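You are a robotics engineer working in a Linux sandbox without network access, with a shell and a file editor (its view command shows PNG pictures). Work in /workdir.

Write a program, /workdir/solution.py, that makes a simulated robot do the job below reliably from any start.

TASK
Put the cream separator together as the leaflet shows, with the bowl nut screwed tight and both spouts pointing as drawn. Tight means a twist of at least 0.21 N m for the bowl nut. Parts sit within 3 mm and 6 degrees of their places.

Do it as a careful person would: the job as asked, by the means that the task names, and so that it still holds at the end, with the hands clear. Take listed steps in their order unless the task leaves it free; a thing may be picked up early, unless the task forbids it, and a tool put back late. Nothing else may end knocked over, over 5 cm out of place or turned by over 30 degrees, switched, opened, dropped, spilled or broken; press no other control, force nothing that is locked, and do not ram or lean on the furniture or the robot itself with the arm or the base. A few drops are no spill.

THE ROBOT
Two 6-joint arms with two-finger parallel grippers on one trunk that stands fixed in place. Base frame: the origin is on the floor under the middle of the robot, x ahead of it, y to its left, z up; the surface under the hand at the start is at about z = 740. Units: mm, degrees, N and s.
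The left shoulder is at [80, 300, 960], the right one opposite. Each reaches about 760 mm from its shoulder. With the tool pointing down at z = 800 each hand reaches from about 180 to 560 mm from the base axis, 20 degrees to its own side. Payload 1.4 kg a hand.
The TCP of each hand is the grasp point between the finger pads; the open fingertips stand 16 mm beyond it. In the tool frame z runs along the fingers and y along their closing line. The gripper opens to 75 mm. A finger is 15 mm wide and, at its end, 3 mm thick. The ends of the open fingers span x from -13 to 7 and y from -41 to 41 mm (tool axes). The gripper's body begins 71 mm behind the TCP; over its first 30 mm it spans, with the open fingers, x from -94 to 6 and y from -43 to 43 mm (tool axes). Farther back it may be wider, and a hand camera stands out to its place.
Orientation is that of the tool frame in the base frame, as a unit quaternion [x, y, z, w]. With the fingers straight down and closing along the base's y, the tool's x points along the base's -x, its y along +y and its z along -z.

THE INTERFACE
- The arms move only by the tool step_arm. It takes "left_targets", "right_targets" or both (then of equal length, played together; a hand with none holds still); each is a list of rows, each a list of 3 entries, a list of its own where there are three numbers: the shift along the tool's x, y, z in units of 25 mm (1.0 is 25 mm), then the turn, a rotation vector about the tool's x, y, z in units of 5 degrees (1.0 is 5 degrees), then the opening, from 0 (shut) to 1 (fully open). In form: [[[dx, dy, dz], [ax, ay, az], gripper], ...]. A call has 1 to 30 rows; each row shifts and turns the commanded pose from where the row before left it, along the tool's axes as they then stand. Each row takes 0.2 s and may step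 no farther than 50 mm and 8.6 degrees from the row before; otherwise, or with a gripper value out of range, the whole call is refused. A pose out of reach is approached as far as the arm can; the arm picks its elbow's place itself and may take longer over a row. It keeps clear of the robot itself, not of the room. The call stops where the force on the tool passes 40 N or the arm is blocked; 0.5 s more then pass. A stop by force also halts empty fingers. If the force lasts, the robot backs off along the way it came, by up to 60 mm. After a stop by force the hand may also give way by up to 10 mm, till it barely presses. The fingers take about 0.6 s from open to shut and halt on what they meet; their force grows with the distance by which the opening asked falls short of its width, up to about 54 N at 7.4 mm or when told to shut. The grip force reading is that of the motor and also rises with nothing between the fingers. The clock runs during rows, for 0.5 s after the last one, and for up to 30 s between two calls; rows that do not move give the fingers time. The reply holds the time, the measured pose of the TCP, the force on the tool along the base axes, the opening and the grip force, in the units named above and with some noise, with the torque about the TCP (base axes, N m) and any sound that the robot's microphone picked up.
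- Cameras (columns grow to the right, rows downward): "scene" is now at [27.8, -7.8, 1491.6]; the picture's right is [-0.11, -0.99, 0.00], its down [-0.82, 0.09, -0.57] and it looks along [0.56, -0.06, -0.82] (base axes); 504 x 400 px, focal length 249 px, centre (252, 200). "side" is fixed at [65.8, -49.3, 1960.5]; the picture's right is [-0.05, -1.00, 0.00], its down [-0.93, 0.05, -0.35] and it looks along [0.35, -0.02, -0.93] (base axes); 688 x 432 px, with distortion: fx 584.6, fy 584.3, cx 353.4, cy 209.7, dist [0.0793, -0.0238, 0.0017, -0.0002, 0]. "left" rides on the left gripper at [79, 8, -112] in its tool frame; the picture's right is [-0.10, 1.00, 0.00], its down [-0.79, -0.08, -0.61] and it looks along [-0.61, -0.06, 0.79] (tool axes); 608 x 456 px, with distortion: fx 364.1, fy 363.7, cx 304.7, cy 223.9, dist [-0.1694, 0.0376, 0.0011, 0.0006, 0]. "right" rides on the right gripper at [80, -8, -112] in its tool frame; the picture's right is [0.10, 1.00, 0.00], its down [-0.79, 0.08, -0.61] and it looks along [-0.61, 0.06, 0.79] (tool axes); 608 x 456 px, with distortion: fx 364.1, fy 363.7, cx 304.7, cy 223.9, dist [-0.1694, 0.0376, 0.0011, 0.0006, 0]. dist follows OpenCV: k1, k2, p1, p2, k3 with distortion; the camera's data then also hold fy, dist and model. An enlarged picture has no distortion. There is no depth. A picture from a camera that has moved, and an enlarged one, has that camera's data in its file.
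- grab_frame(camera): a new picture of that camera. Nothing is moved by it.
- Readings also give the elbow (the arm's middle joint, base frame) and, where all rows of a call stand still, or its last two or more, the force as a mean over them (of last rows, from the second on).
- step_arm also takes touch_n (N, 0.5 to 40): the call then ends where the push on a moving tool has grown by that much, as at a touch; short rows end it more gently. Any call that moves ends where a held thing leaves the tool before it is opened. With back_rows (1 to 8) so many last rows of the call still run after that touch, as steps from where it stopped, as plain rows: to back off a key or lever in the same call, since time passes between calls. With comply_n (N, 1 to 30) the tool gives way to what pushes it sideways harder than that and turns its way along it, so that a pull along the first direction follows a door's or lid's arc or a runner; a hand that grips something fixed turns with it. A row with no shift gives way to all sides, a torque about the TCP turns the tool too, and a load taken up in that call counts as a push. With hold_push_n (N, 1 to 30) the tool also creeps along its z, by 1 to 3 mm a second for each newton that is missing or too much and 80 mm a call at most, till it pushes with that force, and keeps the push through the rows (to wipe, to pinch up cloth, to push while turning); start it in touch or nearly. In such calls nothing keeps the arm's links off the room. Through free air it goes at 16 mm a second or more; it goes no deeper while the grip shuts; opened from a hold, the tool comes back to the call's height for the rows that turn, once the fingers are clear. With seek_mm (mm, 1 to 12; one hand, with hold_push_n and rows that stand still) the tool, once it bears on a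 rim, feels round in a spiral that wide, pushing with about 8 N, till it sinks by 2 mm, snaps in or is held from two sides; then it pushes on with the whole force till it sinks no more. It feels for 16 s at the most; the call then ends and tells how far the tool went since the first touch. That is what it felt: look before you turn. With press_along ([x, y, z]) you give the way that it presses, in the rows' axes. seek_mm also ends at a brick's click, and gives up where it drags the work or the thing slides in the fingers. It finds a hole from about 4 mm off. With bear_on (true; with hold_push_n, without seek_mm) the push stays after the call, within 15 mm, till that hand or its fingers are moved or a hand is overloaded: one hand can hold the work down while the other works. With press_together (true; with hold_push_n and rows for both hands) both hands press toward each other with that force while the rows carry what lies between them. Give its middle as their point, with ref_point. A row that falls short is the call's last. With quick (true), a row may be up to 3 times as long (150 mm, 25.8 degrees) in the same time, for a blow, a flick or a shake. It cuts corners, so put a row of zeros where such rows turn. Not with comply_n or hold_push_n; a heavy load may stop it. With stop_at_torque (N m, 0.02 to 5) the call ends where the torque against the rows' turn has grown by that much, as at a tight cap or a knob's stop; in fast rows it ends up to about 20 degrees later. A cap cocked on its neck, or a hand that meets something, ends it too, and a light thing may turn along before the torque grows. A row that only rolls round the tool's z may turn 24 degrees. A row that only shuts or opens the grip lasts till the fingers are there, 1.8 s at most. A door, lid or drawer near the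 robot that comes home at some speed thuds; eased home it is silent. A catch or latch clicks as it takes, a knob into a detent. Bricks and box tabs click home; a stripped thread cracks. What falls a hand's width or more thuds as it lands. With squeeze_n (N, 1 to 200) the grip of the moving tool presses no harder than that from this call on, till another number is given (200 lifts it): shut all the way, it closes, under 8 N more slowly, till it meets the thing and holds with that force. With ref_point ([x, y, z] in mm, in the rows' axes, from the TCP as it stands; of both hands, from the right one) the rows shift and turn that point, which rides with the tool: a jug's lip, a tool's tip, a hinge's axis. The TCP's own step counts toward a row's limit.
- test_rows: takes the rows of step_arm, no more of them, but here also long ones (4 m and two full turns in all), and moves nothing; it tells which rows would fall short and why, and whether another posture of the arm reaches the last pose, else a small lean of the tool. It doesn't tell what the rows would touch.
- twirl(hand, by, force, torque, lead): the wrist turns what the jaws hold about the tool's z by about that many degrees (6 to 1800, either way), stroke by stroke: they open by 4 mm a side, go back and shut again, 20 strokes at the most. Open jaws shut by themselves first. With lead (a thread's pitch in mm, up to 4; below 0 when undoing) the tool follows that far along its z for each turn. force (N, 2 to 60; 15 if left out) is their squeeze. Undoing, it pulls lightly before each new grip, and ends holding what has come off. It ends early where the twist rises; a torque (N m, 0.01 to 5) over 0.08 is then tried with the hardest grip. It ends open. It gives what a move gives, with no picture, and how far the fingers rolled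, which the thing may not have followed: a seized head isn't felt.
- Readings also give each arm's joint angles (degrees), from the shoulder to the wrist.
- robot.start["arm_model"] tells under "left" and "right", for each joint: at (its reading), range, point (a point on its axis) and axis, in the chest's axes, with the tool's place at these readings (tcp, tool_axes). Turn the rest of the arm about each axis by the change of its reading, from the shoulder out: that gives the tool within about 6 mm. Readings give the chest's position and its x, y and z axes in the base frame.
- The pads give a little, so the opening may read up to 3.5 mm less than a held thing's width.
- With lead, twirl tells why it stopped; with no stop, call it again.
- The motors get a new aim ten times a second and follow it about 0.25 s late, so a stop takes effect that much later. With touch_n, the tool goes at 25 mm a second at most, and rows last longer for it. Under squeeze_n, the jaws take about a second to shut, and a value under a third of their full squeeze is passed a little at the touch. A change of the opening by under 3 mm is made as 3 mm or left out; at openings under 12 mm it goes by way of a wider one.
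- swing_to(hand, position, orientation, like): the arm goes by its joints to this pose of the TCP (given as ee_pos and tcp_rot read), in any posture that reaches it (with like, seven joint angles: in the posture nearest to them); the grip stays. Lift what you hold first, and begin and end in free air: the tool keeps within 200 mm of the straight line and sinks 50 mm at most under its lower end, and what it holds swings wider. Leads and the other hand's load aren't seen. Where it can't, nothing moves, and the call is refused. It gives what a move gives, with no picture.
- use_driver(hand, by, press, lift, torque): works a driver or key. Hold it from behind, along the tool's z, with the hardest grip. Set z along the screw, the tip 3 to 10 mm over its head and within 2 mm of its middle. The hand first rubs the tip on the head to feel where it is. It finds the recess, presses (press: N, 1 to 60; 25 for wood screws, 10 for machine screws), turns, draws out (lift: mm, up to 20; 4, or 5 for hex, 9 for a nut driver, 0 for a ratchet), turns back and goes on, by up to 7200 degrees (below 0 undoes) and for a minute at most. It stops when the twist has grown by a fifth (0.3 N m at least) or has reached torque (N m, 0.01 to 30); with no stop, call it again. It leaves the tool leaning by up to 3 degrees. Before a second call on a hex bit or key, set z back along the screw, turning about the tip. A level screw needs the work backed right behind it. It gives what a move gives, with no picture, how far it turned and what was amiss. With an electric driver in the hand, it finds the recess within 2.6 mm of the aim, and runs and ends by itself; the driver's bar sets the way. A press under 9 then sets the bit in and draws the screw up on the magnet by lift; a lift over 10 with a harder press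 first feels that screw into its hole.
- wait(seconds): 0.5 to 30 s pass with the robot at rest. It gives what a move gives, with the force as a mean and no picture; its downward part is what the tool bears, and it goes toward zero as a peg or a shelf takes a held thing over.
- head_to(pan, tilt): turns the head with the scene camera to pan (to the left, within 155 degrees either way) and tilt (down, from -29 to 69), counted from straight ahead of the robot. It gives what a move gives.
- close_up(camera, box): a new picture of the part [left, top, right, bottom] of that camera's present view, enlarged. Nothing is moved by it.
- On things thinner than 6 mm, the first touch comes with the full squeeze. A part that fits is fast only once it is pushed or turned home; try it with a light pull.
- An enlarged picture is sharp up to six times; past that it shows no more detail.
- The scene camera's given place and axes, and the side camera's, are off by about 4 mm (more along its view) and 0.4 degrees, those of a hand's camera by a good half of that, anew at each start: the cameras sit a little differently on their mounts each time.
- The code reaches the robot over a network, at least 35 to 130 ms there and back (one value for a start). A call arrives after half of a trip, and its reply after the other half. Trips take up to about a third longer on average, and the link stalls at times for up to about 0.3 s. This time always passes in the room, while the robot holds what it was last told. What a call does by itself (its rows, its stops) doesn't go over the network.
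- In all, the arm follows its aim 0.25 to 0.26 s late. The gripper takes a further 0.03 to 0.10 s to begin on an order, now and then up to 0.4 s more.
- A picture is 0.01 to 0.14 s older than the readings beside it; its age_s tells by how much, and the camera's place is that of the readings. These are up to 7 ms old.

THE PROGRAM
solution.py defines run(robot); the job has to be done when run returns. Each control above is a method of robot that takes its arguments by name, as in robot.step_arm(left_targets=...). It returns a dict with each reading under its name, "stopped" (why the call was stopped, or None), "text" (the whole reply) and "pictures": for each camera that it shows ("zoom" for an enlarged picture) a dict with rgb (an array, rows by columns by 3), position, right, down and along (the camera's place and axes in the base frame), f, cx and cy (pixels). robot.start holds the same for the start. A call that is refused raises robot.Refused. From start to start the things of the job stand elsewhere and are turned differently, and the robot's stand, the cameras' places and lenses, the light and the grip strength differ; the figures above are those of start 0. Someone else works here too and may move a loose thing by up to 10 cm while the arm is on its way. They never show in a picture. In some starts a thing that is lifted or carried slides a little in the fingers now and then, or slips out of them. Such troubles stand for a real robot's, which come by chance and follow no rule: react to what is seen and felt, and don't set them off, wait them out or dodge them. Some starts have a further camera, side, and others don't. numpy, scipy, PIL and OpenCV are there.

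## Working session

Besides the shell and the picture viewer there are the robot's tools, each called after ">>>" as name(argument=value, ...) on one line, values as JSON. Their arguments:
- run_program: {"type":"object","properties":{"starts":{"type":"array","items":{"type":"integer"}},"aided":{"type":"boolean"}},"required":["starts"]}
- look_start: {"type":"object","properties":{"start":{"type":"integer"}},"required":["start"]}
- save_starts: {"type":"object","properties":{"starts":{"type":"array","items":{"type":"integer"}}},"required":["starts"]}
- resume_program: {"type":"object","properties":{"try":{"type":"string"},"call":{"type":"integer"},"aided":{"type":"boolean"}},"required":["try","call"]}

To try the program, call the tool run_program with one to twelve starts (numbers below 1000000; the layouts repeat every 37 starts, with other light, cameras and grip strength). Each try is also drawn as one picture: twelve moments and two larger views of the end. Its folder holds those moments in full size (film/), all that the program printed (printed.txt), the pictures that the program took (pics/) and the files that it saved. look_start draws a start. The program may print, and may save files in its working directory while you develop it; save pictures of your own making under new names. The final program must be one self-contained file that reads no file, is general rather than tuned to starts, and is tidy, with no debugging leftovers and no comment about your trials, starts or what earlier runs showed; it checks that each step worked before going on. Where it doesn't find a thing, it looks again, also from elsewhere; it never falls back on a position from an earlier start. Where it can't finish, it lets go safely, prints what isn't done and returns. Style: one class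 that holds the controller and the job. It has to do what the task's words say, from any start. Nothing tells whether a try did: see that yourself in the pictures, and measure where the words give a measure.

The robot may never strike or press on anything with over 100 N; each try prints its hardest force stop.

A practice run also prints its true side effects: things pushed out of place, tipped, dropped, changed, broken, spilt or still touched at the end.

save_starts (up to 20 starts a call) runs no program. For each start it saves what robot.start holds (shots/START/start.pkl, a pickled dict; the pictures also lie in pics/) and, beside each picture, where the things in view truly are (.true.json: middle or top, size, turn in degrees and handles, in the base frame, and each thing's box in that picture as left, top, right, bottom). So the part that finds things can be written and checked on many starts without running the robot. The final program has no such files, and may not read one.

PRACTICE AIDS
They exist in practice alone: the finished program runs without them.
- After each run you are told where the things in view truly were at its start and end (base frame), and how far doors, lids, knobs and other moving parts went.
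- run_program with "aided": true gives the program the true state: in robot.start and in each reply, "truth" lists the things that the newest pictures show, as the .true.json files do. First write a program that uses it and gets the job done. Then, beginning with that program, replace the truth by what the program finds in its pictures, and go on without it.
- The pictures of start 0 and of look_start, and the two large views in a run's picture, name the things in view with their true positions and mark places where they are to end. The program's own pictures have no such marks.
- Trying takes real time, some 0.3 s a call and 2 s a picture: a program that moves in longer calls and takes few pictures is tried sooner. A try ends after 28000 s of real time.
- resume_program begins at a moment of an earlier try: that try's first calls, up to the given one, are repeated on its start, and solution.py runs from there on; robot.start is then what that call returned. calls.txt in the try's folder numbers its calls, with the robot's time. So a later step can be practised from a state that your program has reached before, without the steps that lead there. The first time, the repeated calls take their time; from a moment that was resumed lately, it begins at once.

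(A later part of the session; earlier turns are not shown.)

```bash
cd /workdir; wc -l src/*; cat src/a_geo* src/b_shapes*
```

```text
  211 src/a_geo.py
  179 src/b_shapes.py
  122 src/c_pics.py
   48 src/d_parts.py
  238 src/e_see.py
  126 src/f_find.py
  148 src/g_move.py
   88 src/h_plan.py
  330 src/j_job.py
 1490 total
"""Put the cream separator together.

Both arms are calibrated from pictures of the parts. Each part is then measured,
gripped, measured again in the hand, lowered to its seat and checked there.
Units are mm, degrees, N and s; poses are 4 x 4 matrices in the base frame.
"""
from itertools import product
from types import SimpleNamespace as Record

import cv2
import numpy as np
from numpy.linalg import inv, norm
from scipy.spatial import ConvexHull
from scipy.spatial.transform import Rotation

# ------------------------------------------------------------------ geometry

UP = np.array([0.0, 0.0, 1.0])


def rot(vector):
    return cv2.Rodrigues(np.radians(np.asarray(vector, float)))[0]


def rotvec(matrix):
    return Rotation.from_matrix(matrix[:3, :3]).as_rotvec(degrees=True)


def pose(position=(0, 0, 0), turn=(0, 0, 0)):
    matrix = np.eye(4)
    matrix[:3, :3] = turn if np.ndim(turn) == 2 else rot(turn)
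    matrix[:3, 3] = position
    return matrix


def nudge(change):
    """The pose of a six-vector: a turn, then a shift."""
    return pose(change[3:], change[:3])


def apply(matrix, points):
    return np.asarray(points) @ matrix[:3, :3].T + matrix[:3, 3]


def raised(matrix, height):
    return pose(height * UP) @ matrix


def swung(matrix, centre, angle):
    """A pose turned about the vertical through a centre."""
    return pose(centre, angle * UP) @ pose(-np.asarray(centre)) @ matrix


def blend(start, end, share):
    turn = rot(share * rotvec(end @ inv(start))) @ start[:3, :3]
    return pose(start[:3, 3] + share * (end - start)[:3, 3], turn)


def unit(vectors):
    return vectors / np.maximum(norm(vectors, axis=-1, keepdims=True), 1e-9)


def bearing(vector):
    return np.degrees(np.arctan2(vector[1], vector[0]))


def lean(matrix):
    return np.degrees(np.arccos(np.clip(matrix[2, 2], -1, 1)))


def wrap(angle):
    return (angle + 180) % 360 - 180


def local_twists(matrix):
    """World twists (columns) of small turns and shifts along a pose's own axes."""
    axes = matrix[:3, :3].T
    spin = np.radians(axes)
    return np.block([[spin, np.cross(matrix[:3, 3], spin)], [np.zeros((3, 3)), axes]]).T


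# ------------------------------------------------------------------ the arms

HANDS = ("left", "right")
OTHER = {"left": "right", "right": "left"}
SHOULDER = {"left": np.array([60.0, 300, 960]), "right": np.array([60.0, -300, 960])}
JOINT_SIGN = {"left": np.array([-1, 1, 1, 1, 1, 1]), "right": np.array([1, 1, 1, 1, -1, -1])}
JOINT_ZERO = np.array([0, 0, 90, 90, 90, 0])
JOINT_LOW = np.array([-140, -80, -84, -170, -80, -112])
JOINT_HIGH = np.array([140, 112, 80, -5, 80, 112])
STICTION = np.array([0.08, 0.55, 0.25, 0.15, 0.2, 0.15])
FLEX = np.array([0, 0.042, 0.035, 0.2, 0.45, 0.3])
STIFFNESS = np.radians([80, 80, 80, 10, 10, 10])
BACKLASH = np.array([-0.13, -0.03, 0, -0.015, -0.03, -0.03])
LINKS = [(0, 0, 0), (20, 0, 0), (0, 0, 264), (245, 0, 60), (0, 0, -74), (0, 0, 0)]
AXES = np.eye(3)[[2, 1, 1, 1, 0, 2]]
MASSES = np.array([0, 1.4, 1.0, 0.45, 0.4, 0.8])
MASS_CENTRES = np.array([(0, 0, 0), (0, 0, 130), (120, 0, 55), (0, 0, -50), (0, 0, -10), (-10, 0, -80)])
FLANGE_TO_TOOL = pose((-44, 0, -166.3), (0, 180, 0))
MOUNT = {"left": pose((79.15, 7.35, -111.49), (-28.43, -31.35, 91.72)),
         "right": pose((79.5, -7.71, -112.14), (-30.57, -27.7, 81.08))}
PARK = {"left": np.array([75.0, -10, 10, -25, 0, 0]), "right": np.array([-75.0, -10, 10, -25, 0, 0])}
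SPAN = 75.0


def chain(hand, angles):
    """The frames of the six joints and of the tool."""
    frames = [pose(SHOULDER[hand])]
    for link, axis, angle in zip(LINKS, AXES, angles):
        frames.append(frames[-1] @ pose(link, axis * angle))
    return np.array(frames[1:] + [frames[-1] @ FLANGE_TO_TOOL])


def forward(hand, angles):
    return chain(hand, angles)[-1]


def inverse(hand, tool):
    """The elbow-up joint angles for a tool pose, or None beyond reach."""
    flange = tool @ inv(FLANGE_TO_TOOL)
    wrist = flange[:3, 3] - SHOULDER[hand]
    swing = bearing(wrist)
    turn = rot(-swing * UP) @ flange[:3, :3]
    pitch = np.arctan2(turn[0, 2], turn[2, 2])
    out, rise = norm(wrist[:2]) - 20 + 74 * np.sin(pitch), wrist[2] + 74 * np.cos(pitch)
    upper, fore, reach = 264, np.hypot(245, 60), np.hypot(out, rise)
    if not 30 < reach < upper + fore - 0.2:
        return None
    lift = np.arctan2(out, rise) - np.arccos((upper**2 + reach**2 - fore**2) / (2 * upper * reach))
    elbow = np.arcsin((upper**2 + fore**2 - reach**2) / (2 * upper * fore)) + np.arctan2(60, 245)
    side, roll = -np.arcsin(np.clip(turn[1, 2], -1, 1)), np.arctan2(turn[1, 0], turn[1, 1])
    return np.r_[swing, np.degrees([lift, elbow, pitch - lift - elbow, side, roll])]


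def joint_twists(frames):
    """World twists (columns) of one degree at each joint."""
    spin = np.radians(np.einsum("jab,jb->ja", frames[:6, :3, :3], AXES))
    return np.c_[spin, np.cross(frames[:6, :3, 3], spin)].T


def jacobian(frames, point):
    """Turn (degrees) and shift of a point on the tool for one degree at each joint."""
    twists = joint_twists(frames)
    return np.r_[np.degrees(twists[:3]), twists[3:] + np.cross(twists[:3].T, point).T]


def gravity(frames):
    """The torque of the arm's weight about each joint (N m)."""
    centres = np.einsum("jab,jb->ja", frames[:6, :3, :3], MASS_CENTRES) + frames[:6, :3, 3]
    twists = np.degrees(joint_twists(frames))
    rise = twists[5, :, None] + np.outer(twists[0], centres[:, 1]) - np.outer(twists[1], centres[:, 0])
    return -9.81e-3 * np.triu(rise) @ MASSES


def read_joints(reply, hand):
    """Joint angles, refined by the finer reading of the tool's pose."""
    angles = (np.delete(reply[hand + "_joint angles"], 2) - JOINT_ZERO) * JOINT_SIGN[hand]
    tool = pose(reply[hand + "_ee_pos"], Rotation.from_quat(reply[hand + "_tcp_rot"]).as_matrix())
    frames = chain(hand, angles)
    error = np.r_[rotvec(tool @ inv(frames[-1])), (tool - frames[-1])[:3, 3]]
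    slope = jacobian(frames, tool[:3, 3])
    weighted = slope.T / np.repeat([0.06, 0.08], 3) ** 2
    return angles + np.linalg.solve(weighted @ slope + np.eye(6) / 0.035**2, weighted @ error)


def room(angles):
    """How far the joints are from the ends of their working range."""
    return min((angles - JOINT_LOW).min(), (JOINT_HIGH - angles).min())


def spare_reach(angles):
    """How much farther the wrist could go from the shoulder."""
    return 516 * (1 - np.cos(np.radians(angles[2] + 76.2) / 2))


def lifted(hand, angles, height, stiffness):
    """A like posture with the tool at least so high, drawn in or, the less the stiffer, tipped up as needed."""
    tool, outward = forward(hand, angles), rot(angles[0] * UP)
    for pull, tip in sorted(product(range(0, 250, 30), range(0, 50, 8)), key=lambda pair: pair[0] + stiffness * pair[1]):
        position = tool[:3, 3] + max(0, height - tool[2, 3]) * UP - pull * outward[:, 0]
        higher = inverse(hand, pose(position, rot(-tip * outward[:, 1]) @ tool[:3, :3]))
        if higher is not None and room(higher) > min(room(angles), 0) - 0.1:
            return higher
    return angles


def paced(hand, corners):
    """Postures one row apart along a polygon in joint space, starting and ending gently."""
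    dense = np.vstack([np.linspace(a, b, 5, endpoint=False) for a, b in zip(corners, corners[1:])] + corners[-1:])
    tools = [forward(hand, angles) for angles in dense]
    time = np.cumsum([0] + [max(norm((b - a)[:3, 3]) / 34, norm(rotvec(inv(a) @ b)) / 7.5) for a, b in zip(tools, tools[1:])])
    count = int(time[-1]) + 3
    way = np.cumsum([0] + [min(3, i + 1, count - i) for i in range(count)] + [0])
    return np.array([np.interp(way / way[-1] * time[-1], time, joint) for joint in dense.T]).T


def hand_balls(hand, opening):
    """Balls (x, y, z, radius) that fill the fingers, the gripper's body and its camera."""
    balls = [(81, MOUNT[hand][1, 3], -115, 18), (50, 0, -122, 13), (22, 0, -122, 13), (-44, 0, -125, 45), (-44, 0, -166, 45)]
    balls += product((-76, -44, -12), (-27, 0, 27), [-86], [22])
    for z in (14.5, 11, 7, 2, -4, -11, -19, -28, -39, -52, -64):
        half = np.interp(z, (-53, -13, 15), (12, 3.8, 1.5))
        back = np.interp(z, (-53, -18, 15), (-94, -38, -4.5))
        for x in np.linspace(back + half, 6.5 - half, int((6.5 - back) / (2.2 * half))):
            balls += [(x, side * (opening / 2 + half), z, half) for side in (1, -1)]
    return np.array(balls)


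def slanted(position, heading, tilt):
    """The tool pointing down, with its tip swung out by a tilt toward a heading."""
    return pose(position, rot(heading * UP) @ rot((0, 180 - tilt, 0)))


# ------------------------------------------------------------------ shapes

TABLE = 740.0
PERCH = {"disc": 23, "neck": 23, "ring": 9, "plug": 16}
PEGS = np.array([(x, y, 0) for x in (-41, 41) for y in (123, 41, -41, -123)])
PARTS = ("bottom", "ring", "cone") + ("disc",) * 7 + ("neck", "hood", "nut", "milk", "cream", "chamber", "float", "tank", "plug")
SEARCH_ORDER = ("tank", "milk", "cream", "chamber", "float", "plug", "disc", "neck", "bottom", "hood", "cone", "ring", "nut")
POINTED = {"base": 16, "rest": 90, "milk": 180, "cream": 180}


def box(x, y, z):
    return np.array(list(product(x, y, z)), float)


def polyline(*points):
    return list(zip(points, points[1:]))


def rectangle(x, y, z):
    return polyline((x[0], y[0], z), (x[1], y[0], z), (x[1], y[1], z), (x[0], y[1], z), (x[0], y[0], z))


def shape(colour, profile=(), smooth=(), lines=(), blocks=(), patches=()):
    """A turned profile (radius, height), with straight edges and convex blocks added.

    The profile runs anticlockwise; its corners listed in smooth show no edge.
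    Patches are points on the blocks that show the colour too.
    """
    profile = np.array(profile, float).reshape(-1, 2)
    corners = np.vstack([np.c_[side * profile[:, 0], 0 * profile[:, 0], profile[:, 1]] for side in (1, -1)] + list(blocks))
    middle = (corners.min(0) + corners.max(0)) / 2
    return Record(colour=colour, profile=profile, smooth=smooth, lines=np.array(lines, float).reshape(-1, 2, 3),
                  blocks=blocks, hulls=[np.unique(ConvexHull(block).equations.round(5), axis=0) for block in blocks],
                  patches=np.reshape(patches, (-1, 3)), middle=middle, bound=norm(corners - middle, axis=1).max(),
                  radius=profile[:, 0].max(initial=0), height=corners[:, 2].max())


def cup(colour, height, inside, **extras):
    """One of the parts that stack on the base's rim."""
    wall = [(47.8, 0), (49.6, 0), (52, 3.1), (52, 6.5), (56, 6.5), (56, height), (54.2, height), (52.4, height - 2.1)]
    return shape(colour, wall + inside + [(47.8, 0)], smooth=(0, 6), **extras)


def spout(colour, height, inside, root, tip):
    """A cup with a channel along x, given by the height of its underside at its root and tip."""
    def along(y, z):
        return np.r_[box([55], y, root + np.array(z)), box([122.3], y, tip + np.array(z))]

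    lines = [along([side * y], [z]) for side in (1, -1) for y, z in ((9, 0), (9, 16), (6.8, 16))]
    lines += [box([122.3], [9 * side], (tip, tip + 16)) for side in (1, -1)]
    blocks = [along((-8.9, 8.9), (0.1, 2)), along((6.9, 8.9), (0.1, 15.9)), along((-6.9, -8.9), (0.1, 15.9))]
    patches = [np.linspace(*along([side * y], [z]), 8)[1:] for side in (1, -1) for y, z in ((9.2, 8), (6.6, 9), (2, 2.3))]
    return cup(colour, height, inside, lines=lines, blocks=blocks, patches=patches)


def finger(side):
    """A finger, with its pad in the plane y = 0."""
    mirror = np.array([1, side, 1])
    tip, waist = box((-4.5, 6.5), (0, 3.3), [15.8]), box((-33, 6.5), (1, 8.2), [-13])
    knee, root = box((-62, 6.5), (2, 18.2), [-37]), box((-94, 6.5), (3, 25), (-53, -70))
    lines = [((6.5, 3.8, 12), (6.5, 7.6, -10)), ((6.5, 10.3, -18), (6.5, 21.95, -46)),
             ((-6.5, 0, 13), (-14, 0, 5)), ((-24, 0.55, -5), (-44, 2.05, -24))]
    return shape("black", lines=np.array(lines) * mirror,
                 blocks=[np.r_[a, b] * mirror for a, b in polyline(tip, waist, knee, root)])


SHAPES = {
    "base": shape("red", [(0, 0), (70, 7.6), (57, 100), (56.9, 111.5), (54, 111.6), (52.5, 109.5), (52.5, 99.5), (12, 99.6),
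                          (12.2, 105.6), (6.4, 105.6), (6.5, 112.8), (3.3, 118.4), (0, 120)], smooth=(2,),
                  lines=rectangle((-79.7, 79.7), (-79.7, 79.7), 5.6), blocks=[box((-79, 79), (-79, 79), (0, 5))]),
    "bottom": shape("steel", [(0, 0), (34.9, 0.1), (35.1, 10.3), (33.5, 10.2), (31.9, 8.7), (31.8, 4.5), (10.9, 4.4), (10.9, 16.4),
                              (7, 16.5), (7, 77), (5.4, 79.5), (0, 79.5)], smooth=(3,)),
    "ring": shape("black", [(27.2, 0), (30.3, 0), (30.9, 0.6), (31, 3.2), (30.3, 4), (27.2, 4), (26.5, 3.3), (26.5, 0.6), (27.2, 0)],
                  smooth=(0, 1, 4, 5, 8)),
    "cone": shape("white", [(22, 0), (24.25, 0.3), (15.1, 8), (10.6, 8), (10.6, 32.5), (8.3, 38.5), (7.3, 38.4), (7.4, 6), (22, 0)],
                  smooth=(0, 2, 5, 7, 8)),
    "disc": shape("steel", [(24, 0), (26, 0.6), (15.4, 9.8), (10.9, 9.8), (10.9, 8), (15, 8), (24, 0)], smooth=(0, 4, 5, 6)),
    "neck": shape("brass", [(24, 0), (26, 0.6), (15.4, 9.8), (13.5, 9.8), (13.6, 20.6), (10.9, 20.6), (10.8, 8), (15, 8), (24, 0)],
                  smooth=(0, 7, 8)),
    "hood": shape("steel", [(29, 0), (31.3, 0.2), (31.4, 34.3), (17.5, 46.7), (17.6, 58), (7.3, 58.4), (7.3, 55), (15, 55), (15, 45),
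                            (29, 33), (29, 0)], smooth=(0, 6, 7, 8, 9, 10)),
    "nut": shape("brass", [(7.2, 0), (15.7, 0.3), (15.9, 10.5), (14.9, 11.6), (7.2, 11.6), (7.2, 0)], smooth=(0, 5)),
    "milk": spout("blue", 58.5, [(52.6, 41), (24.5, 54.6), (25, 51.7), (48, 40.3)], 38, 31.2),
    "cream": spout("yellow", 33.5, [(52.6, 14.5), (21.7, 19.5), (21.8, 17), (48, 13)], 12, 3.1),
    "chamber": cup("white", 42.6, [(52.6, 9.3), (34, 9.3), (34, 18.5), (31, 18.5), (31, 9.3), (4.3, 9.3), (4.5, 6.5), (48, 6.5)]),
    "float": shape("orange", [(0, 0), (26.4, 0), (29, 2.6), (29, 9.6), (26, 12.6), (7, 12.6), (7, 24.6), (5.5, 26.1), (0, 26.1)]),
    "tank": shape("steel", [(47.8, 0), (49.6, 0), (52, 3.1), (52, 6.5), (57, 6.5), (73, 14), (84, 30), (88, 50), (88.2, 84.1),
                            (85.3, 84.1), (85, 50), (81, 31), (71, 16), (55, 9), (10, 9), (10, 28), (7, 28), (5.7, 25),
                            (5.7, 6), (48, 6), (47.8, 0)], smooth=(0, 4, 5, 6, 7, 10, 11, 12, 13)),
    "plug": shape("green", [(0, 0), (3.5, 0), (5.5, 4), (5.5, 17), (10, 17), (10, 18.8), (4.4, 22.9), (4.5, 67.4), (9, 71.5),
                            (9, 89.5), (0, 90)]),
    "rack": shape(None, [(12, 12), (12, 34), (6.5, 34), (6.5, 12)],
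                  blocks=[box((-80, 80), (-162, 162), (0, 12))] + [peg + box((-6, 6), (-6, 6), (12, 37)) for peg in PEGS]),
    "rest": shape(None, lines=rectangle((-37, 37), (9, 16), 9) + rectangle((-37, 37), (-16, -9), 9),
                  blocks=[box((-37, 37), (-16, 16), (0, 8.8))]),
    "finger+": finger(1),
    "finger-": finger(-1),
    "stand": shape(None, blocks=[box((-100, 169), (-429, 429), (700, 854))]),
    "shoulder": shape(None, [(0, -200), (88, -200), (88, 75), (0, 75)]),
    "palm": shape(None, blocks=[box((-94, 6.5), (-43, 43), (-64, -100))]),
}


def outline(form, eye, step):
    """Points, tangents and surface normals along a shape's edges and its silhouette from an eye."""
    rows = [np.zeros((0, 9))]
    sides = np.diff(form.profile, axis=0)
    normals = unit(sides[:, ::-1] * (1, -1))
    facing = np.arctan2(eye[1], eye[0])

    def turned(angle, *sections):
        return [np.c_[r * np.cos(angle), r * np.sin(angle), z + 0 * angle] for r, z in sections]

    for i, corner in enumerate(form.profile):
        if corner[0] > 1 and i not in form.smooth:
            angle = facing + np.linspace(0, 2 * np.pi, int(np.clip(2 * np.pi * corner[0] / step, 10, 120)), endpoint=False)
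            point, normal = turned(angle, corner, unit(normals[max(i - 1, 0):i + 1].sum(0)))
            rows.append(np.c_[point, -np.sin(angle), np.cos(angle), 0 * angle, normal])
    for corner, side, normal in zip(form.profile, sides, normals):
        if normal[0] > 0.01 and norm(side) > 2.5:
            cosine = (corner[0] - normal[1] * (eye[2] - corner[1]) / normal[0]) / max(norm(eye[:2]), 1e-6)
            if abs(cosine) < 1:
                count = int(max(1, 1.5 * norm(side) / step))
                section = corner + np.outer(np.tile(np.arange(count) + 0.5, 2) / count, side)
                angle = facing + np.arccos(cosine) * np.repeat((1, -1), count)
                rows.append(np.hstack(turned(angle, section.T, unit(side), normal)))
    for start, end in form.lines:
        count = int(max(1, norm(end - start) / step))
        point = start + np.outer((np.arange(count) + 0.5) / count, end - start)
        rows.append(np.c_[point, np.tile(unit(end - start), (count, 1)), 15 * unit(eye - point)])
    return np.split(np.vstack(rows), 3, axis=1)


def surface(form, count):
    """Points spread evenly over the turned surface, just outside it."""
    sides = np.diff(form.profile, axis=0)
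    area = np.r_[0, np.cumsum(norm(sides, axis=1) * (form.profile[1:, 0] + form.profile[:-1, 0]))]
    along = np.interp((np.arange(count) + 0.5) / count * area[-1], area, np.arange(len(area)))
    index = along.astype(int)
    r, z = (form.profile[index] + sides[index] * (along % 1)[:, None] + 0.2 * unit(sides[index, ::-1] * (1, -1))).T
    angle = 2.39996 * np.arange(count)
    return np.r_[np.c_[r * np.cos(angle), r * np.sin(angle), z], form.patches]


def hides(form, eye, points):
    """Which points a shape hides from an eye, all in the shape's frame."""
    hidden = np.zeros(len(points), bool)
    rays = unit(eye - points)
    near = np.flatnonzero(norm(np.cross(form.middle - points, rays), axis=1) < form.bound + 1)
    if len(near) and len(form.profile):
        (px, py, pz), (dx, dy, dz) = points[near].T[..., None], rays[near].T[..., None]
        (r0, z0), (dr, rise) = form.profile[:-1].T, np.diff(form.profile, axis=0).T
        rise = np.where(abs(rise) < 0.01, 0.01, rise)
        radius, growth = r0 + dr / rise * (pz - z0), dr / rise * dz
        a, b, c = dx**2 + dy**2 - growth**2, px * dx + py * dy - radius * growth, px**2 + py**2 - radius**2
        square = b * b - a * c
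        for sign in (1, -1):
            way = (sign * np.sqrt(abs(square)) - b) / (a + 1e-12)
            hidden[near] |= ((square > 0) & (way > 0.05) & (abs((pz + way * dz - z0) / rise - 0.5) <= 0.5)
                             & (way < norm(eye - points[near], axis=1)[:, None])).any(1)
    for hull in form.hulls if len(near) else ():
        here, there = points[near] @ hull[:, :3].T + hull[:, 3], hull[:, :3] @ eye + hull[:, 3]
        way = here / (here - there + 1e-12)
        hidden[near] |= np.where(here > there, way, 0).max(1, initial=0) < np.where(here < there, way, 1).min(1, initial=1)
    return hidden


def distance(form, points):
    """The distance of points from a shape's surface; at its blocks a lower bound."""
    gaps = [(points @ hull[:, :3].T + hull[:, 3]).max(1) for hull in form.hulls]
    if len(form.profile):
        (r0, z0), (dr, dz) = form.profile[:-1].T, np.diff(form.profile, axis=0).T
        r, z = np.hypot(points[:, :1], points[:, 1:2]) - r0, points[:, 2:] - z0
        share = np.clip((r * dr + z * dz) / (dr**2 + dz**2), 0, 1)
        inside = (((z >= 0) != (z >= dz)) & ((z * dr - r * dz) * dz > 0)).sum(1) % 2
        gaps.append(np.hypot(r - share * dr, z - share * dz).min(1) * (1 - 2 * inside))
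    return np.min(gaps, axis=0)
```

```bash
cd /workdir; cat src/c_pics* src/d_parts*
```

```text
# ------------------------------------------------------------------ pictures

# Brightness, redness and yellowness against the table's wood: the middle and the spread.
COLOURS = {
    "red": ((-0.85, 0.68, 0.17), (0.9, 0.37, 0.35)),
    "orange": ((-0.2, 0.36, 0.4), (0.7, 0.24, 0.45)),
    "yellow": ((-0.3, 0.0, 0.42), (0.8, 0.14, 0.33)),
    "brass": ((-0.45, 0.12, 0.7), (1.0, 0.27, 0.55)),
    "green": ((-0.55, -0.48, -0.17), (0.8, 0.33, 0.33)),
    "blue": ((-0.7, -0.42, -0.78), (1.1, 0.33, 0.45)),
    "white": ((0.15, -0.11, -0.29), (0.75, 0.13, 0.22)),
    "steel": ((0.0, -0.13, -0.32), (1.0, 0.16, 0.29)),
    "black": ((-1.5, 0.0, -0.05), (0.95, 0.3, 0.5)),
}
EDGE_BIAS = 0.2


def unknown(spread):
    """Quantities to be estimated, with their prior spread about zero."""
    return Record(value=np.zeros(len(spread)), spread=np.maximum(spread, 1e-3))


def body(kind, anchor, spread=(0, 0, 0, 15, 15, 0), hand=None):
    """A thing whose pose is anchor, a fitted change, then offset; in a hand, counted from its tool."""
    return Record(kind=kind, form=SHAPES[kind], anchor=anchor, change=unknown(spread), offset=np.eye(4), hand=hand)


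def set_down(thing, place, spread=(0, 0, 0, 0, 0, 0)):
    thing.anchor, thing.change, thing.offset, thing.hand = place, unknown(spread), np.eye(4), None


def placed(thing):
    return thing.anchor @ nudge(thing.change.value) @ thing.offset


def spot(thing):
    return placed(thing)[:3, 3]


def without(things, *others):
    return [thing for thing in things if not any(thing is other for other in others)]


def grid(*ranges):
    return np.stack(np.meshgrid(*ranges, indexing="ij"), -1).reshape(-1, len(ranges)).astype(float)


def steps(reach, step):
    return np.arange(-int(reach / step), int(reach / step) + 1) * step


def project(lens, points):
    depth = np.maximum(points[..., 2], 1)
    x, y = points[..., 0] / depth, points[..., 1] / depth
    if lens.get("dist") is not None:
        k1, k2, p1, p2, k3 = map(float, lens["dist"])
        square = np.minimum(x * x + y * y, 2)
        gain = 1 + square * (k1 + square * (k2 + square * k3)) + 2 * p1 * y + 2 * p2 * x
        x, y = x * gain + p2 * square, y * gain + p1 * square
    return np.stack([x * lens["f"] + lens["cx"] - 0.5, y * lens.get("fy", lens["f"]) + lens["cy"] - 0.5], -1)


def in_picture(lens, points, border=4):
    pixels = project(lens, points)
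    size = np.array(lens["rgb"].shape[1::-1])
    return (points[..., 2] > 30) & (pixels > border).all(-1) & (pixels < size - 1 - border).all(-1)


def across(lens, to_camera, points, tangents):
    """The pixels of edge points and the edges' normals in the picture."""
    pixels = project(lens, apply(to_camera, points))
    along = unit(project(lens, apply(to_camera, points + 0.01 * tangents)) - pixels)
    return pixels, along[:, ::-1] * (1, -1)


def sample(image, pixels):
    pixels = pixels.astype(np.float32, copy=False)
    return np.concatenate([cv2.remap(image, pixels[i:i + 30000], None, cv2.INTER_LINEAR) for i in range(0, len(pixels), 30000)])


def tones(rgb, floor=60):
    """Logarithmic brightness, redness and yellowness; the floor damps the grain of dark pixels."""
    logs = cv2.GaussianBlur(rgb + np.float32(floor), (0, 0), 0.7)
    return cv2.transform(np.log(logs, out=logs), np.array([[1 / 3, 1 / 3, 1 / 3], [1, -1, 0], [0.5, 0.5, -1]]))


def edge_field(rgb, blur):
    """Edge strength and direction, as a vector at twice the edge's angle."""
    field, power = np.zeros((*rgb.shape[:2], 2), np.float32), 0.12**2
    for channel in cv2.split(tones(rgb)):
        gx, gy = (cv2.Sobel(channel, -1, *order, scale=0.25) for order in ((1, 0), (0, 1)))
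        field[..., 0] += gx * gx - gy * gy
        field[..., 1] += 2 * gx * gy
        power += gx * gx + gy * gy
    field *= float(np.hypot(1, 0.7 * blur)) / power[..., None]
    return cv2.GaussianBlur(field, (0, 0), blur)


def colour_field(rgb, colour, wood, near):
    """How well each pixel fits a colour. Near by, exposure and shading vary more."""
    middle, spread = np.array(COLOURS[colour])
    spread *= (2, 1.25, 1.25) if near else 1
    excess = cv2.transform(tones(rgb, 12), np.c_[np.diag(1 / spread), -(middle + wood) / spread])
    return 1 / (1 + np.einsum("ijk,ijk->ij", excess, excess) ** 3)


def find_edges(image, pixels, normals, reach):
    """The offsets and strengths of the four strongest edges along each normal."""
    line = np.arange(-reach - 2, reach + 3)
    spots = pixels[:, None] + line[:, None] * normals[:, None]
    limit = np.array(image.shape[1::-1]) - 1
    strip = np.array([sample(image, np.clip(spots + k * normals[:, None, ::-1] * (1, -1), 0, limit)) for k in range(-2, 3)])
    mean = strip.mean(0)
    slope = norm(mean[:, 2:] - mean[:, :-2], axis=2)
    crossing = norm(strip[3] - strip[1], axis=2)[:, 2:-2]
    before, here, after = slope[:, :-2], slope[:, 1:-1], slope[:, 2:]
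    peak = (here > before) & (here >= after) & (here > 0.035) & (crossing < 0.6 * here + 0.02)
    offset = line[2:-2] + peak * 0.5 * (before - after) / np.minimum(before - 2 * here + after, -1e-9)
    best = np.argsort(-here * peak, axis=1)[:, :4]
    return np.take_along_axis(offset, best, 1), np.take_along_axis(here * peak, best, 1)


# ------------------------------------------------------------------ handling


def handling(height, point, width, opening, force, seat, stops, wall=0.0, drop=0.0, tilts=(15, 70), heading=None):
    """How a part is taken and fitted.

    It is gripped at a height over its foot, with a point of the tool, across its axis or on
    a wall at that radius. Its foot pauses at the stops, and is let go a drop above its seat;
    these heights count from the table. A heading is counted from the base's.
    """
    return Record(**locals())


HANDLING = {
    "bottom": handling(34, (1, 0, 8), 14, 42, 200, 105.7, [126]),
    "ring": handling(2, (2, 0, 12), 4, 18, 10, 110.5, [192, 128], wall=28.8, drop=10, tilts=(10, 45)),
    "cone": handling(20, (0, 0, 8), 21, 45, 25, 122.8, [188]),
    "disc": handling(1, (2, 0, 10), 52, 66, 10, 123.8, [188, 158], drop=5, tilts=(5, 45)),
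    "neck": handling(17.5, (2, 0, 10), 27, 45, 15, 144.8, [188, 158], tilts=(5, 55)),
    "hood": handling(53.5, (2, 0, 9), 35, 55, 30, 114.8, [190, 138]),
    "nut": handling(7.5, (3, 0, 11), 32, 48, 14, 185, [190], tilts=(5, 45)),
    "milk": handling(53.5, (0, 0, 10), 4, 17, 200, 105, [192, 118], wall=54.3, heading=90),
    "cream": handling(27, (0, 0, 8), 4, 18, 200, 157, [192, 170], wall=54.3, heading=-90),
    "chamber": handling(33, (-1, 0, 7), 4, 20, 200, 184, [197], wall=54.3),
    "float": handling(20.5, (2, 0, 10), 14, 34, 20, 193.3, [232, 208], tilts=(5, 55)),
    "tank": handling(71, (-3, 0, 3), 4, 22, 200, 220, [270, 233], wall=86.7),
    "plug": handling(81, (1, 0, 8), 18, 38, 25, 231, [254]),
}
TWISTS = {"bottom": 65, "nut": 70}
PITCH = 2.0
NUT_TRAVEL = 11.3
PLUG_TRAVEL = 4.0
STARTED = {"nut": 2.5, "plug": 8}
TIGHT = 0.38


def grasp(kind, foot, heading, tilt, side):
    """The tool's pose for gripping an upright part."""
    way = HANDLING[kind]
    return slanted(foot + way.height * UP, heading, tilt) @ pose((0, side * way.wall, 0) - np.array(way.point))


def approach(kind, tool, steep=False):
    """The tool's poses for a look at a part, just above it, and in its grasp."""
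    above = raised(tool, min(SHAPES[kind].height - HANDLING[kind].height + 17, 36))
    return raised(above, 25) if steep else above @ pose((0, 0, -45)), above, tool
```

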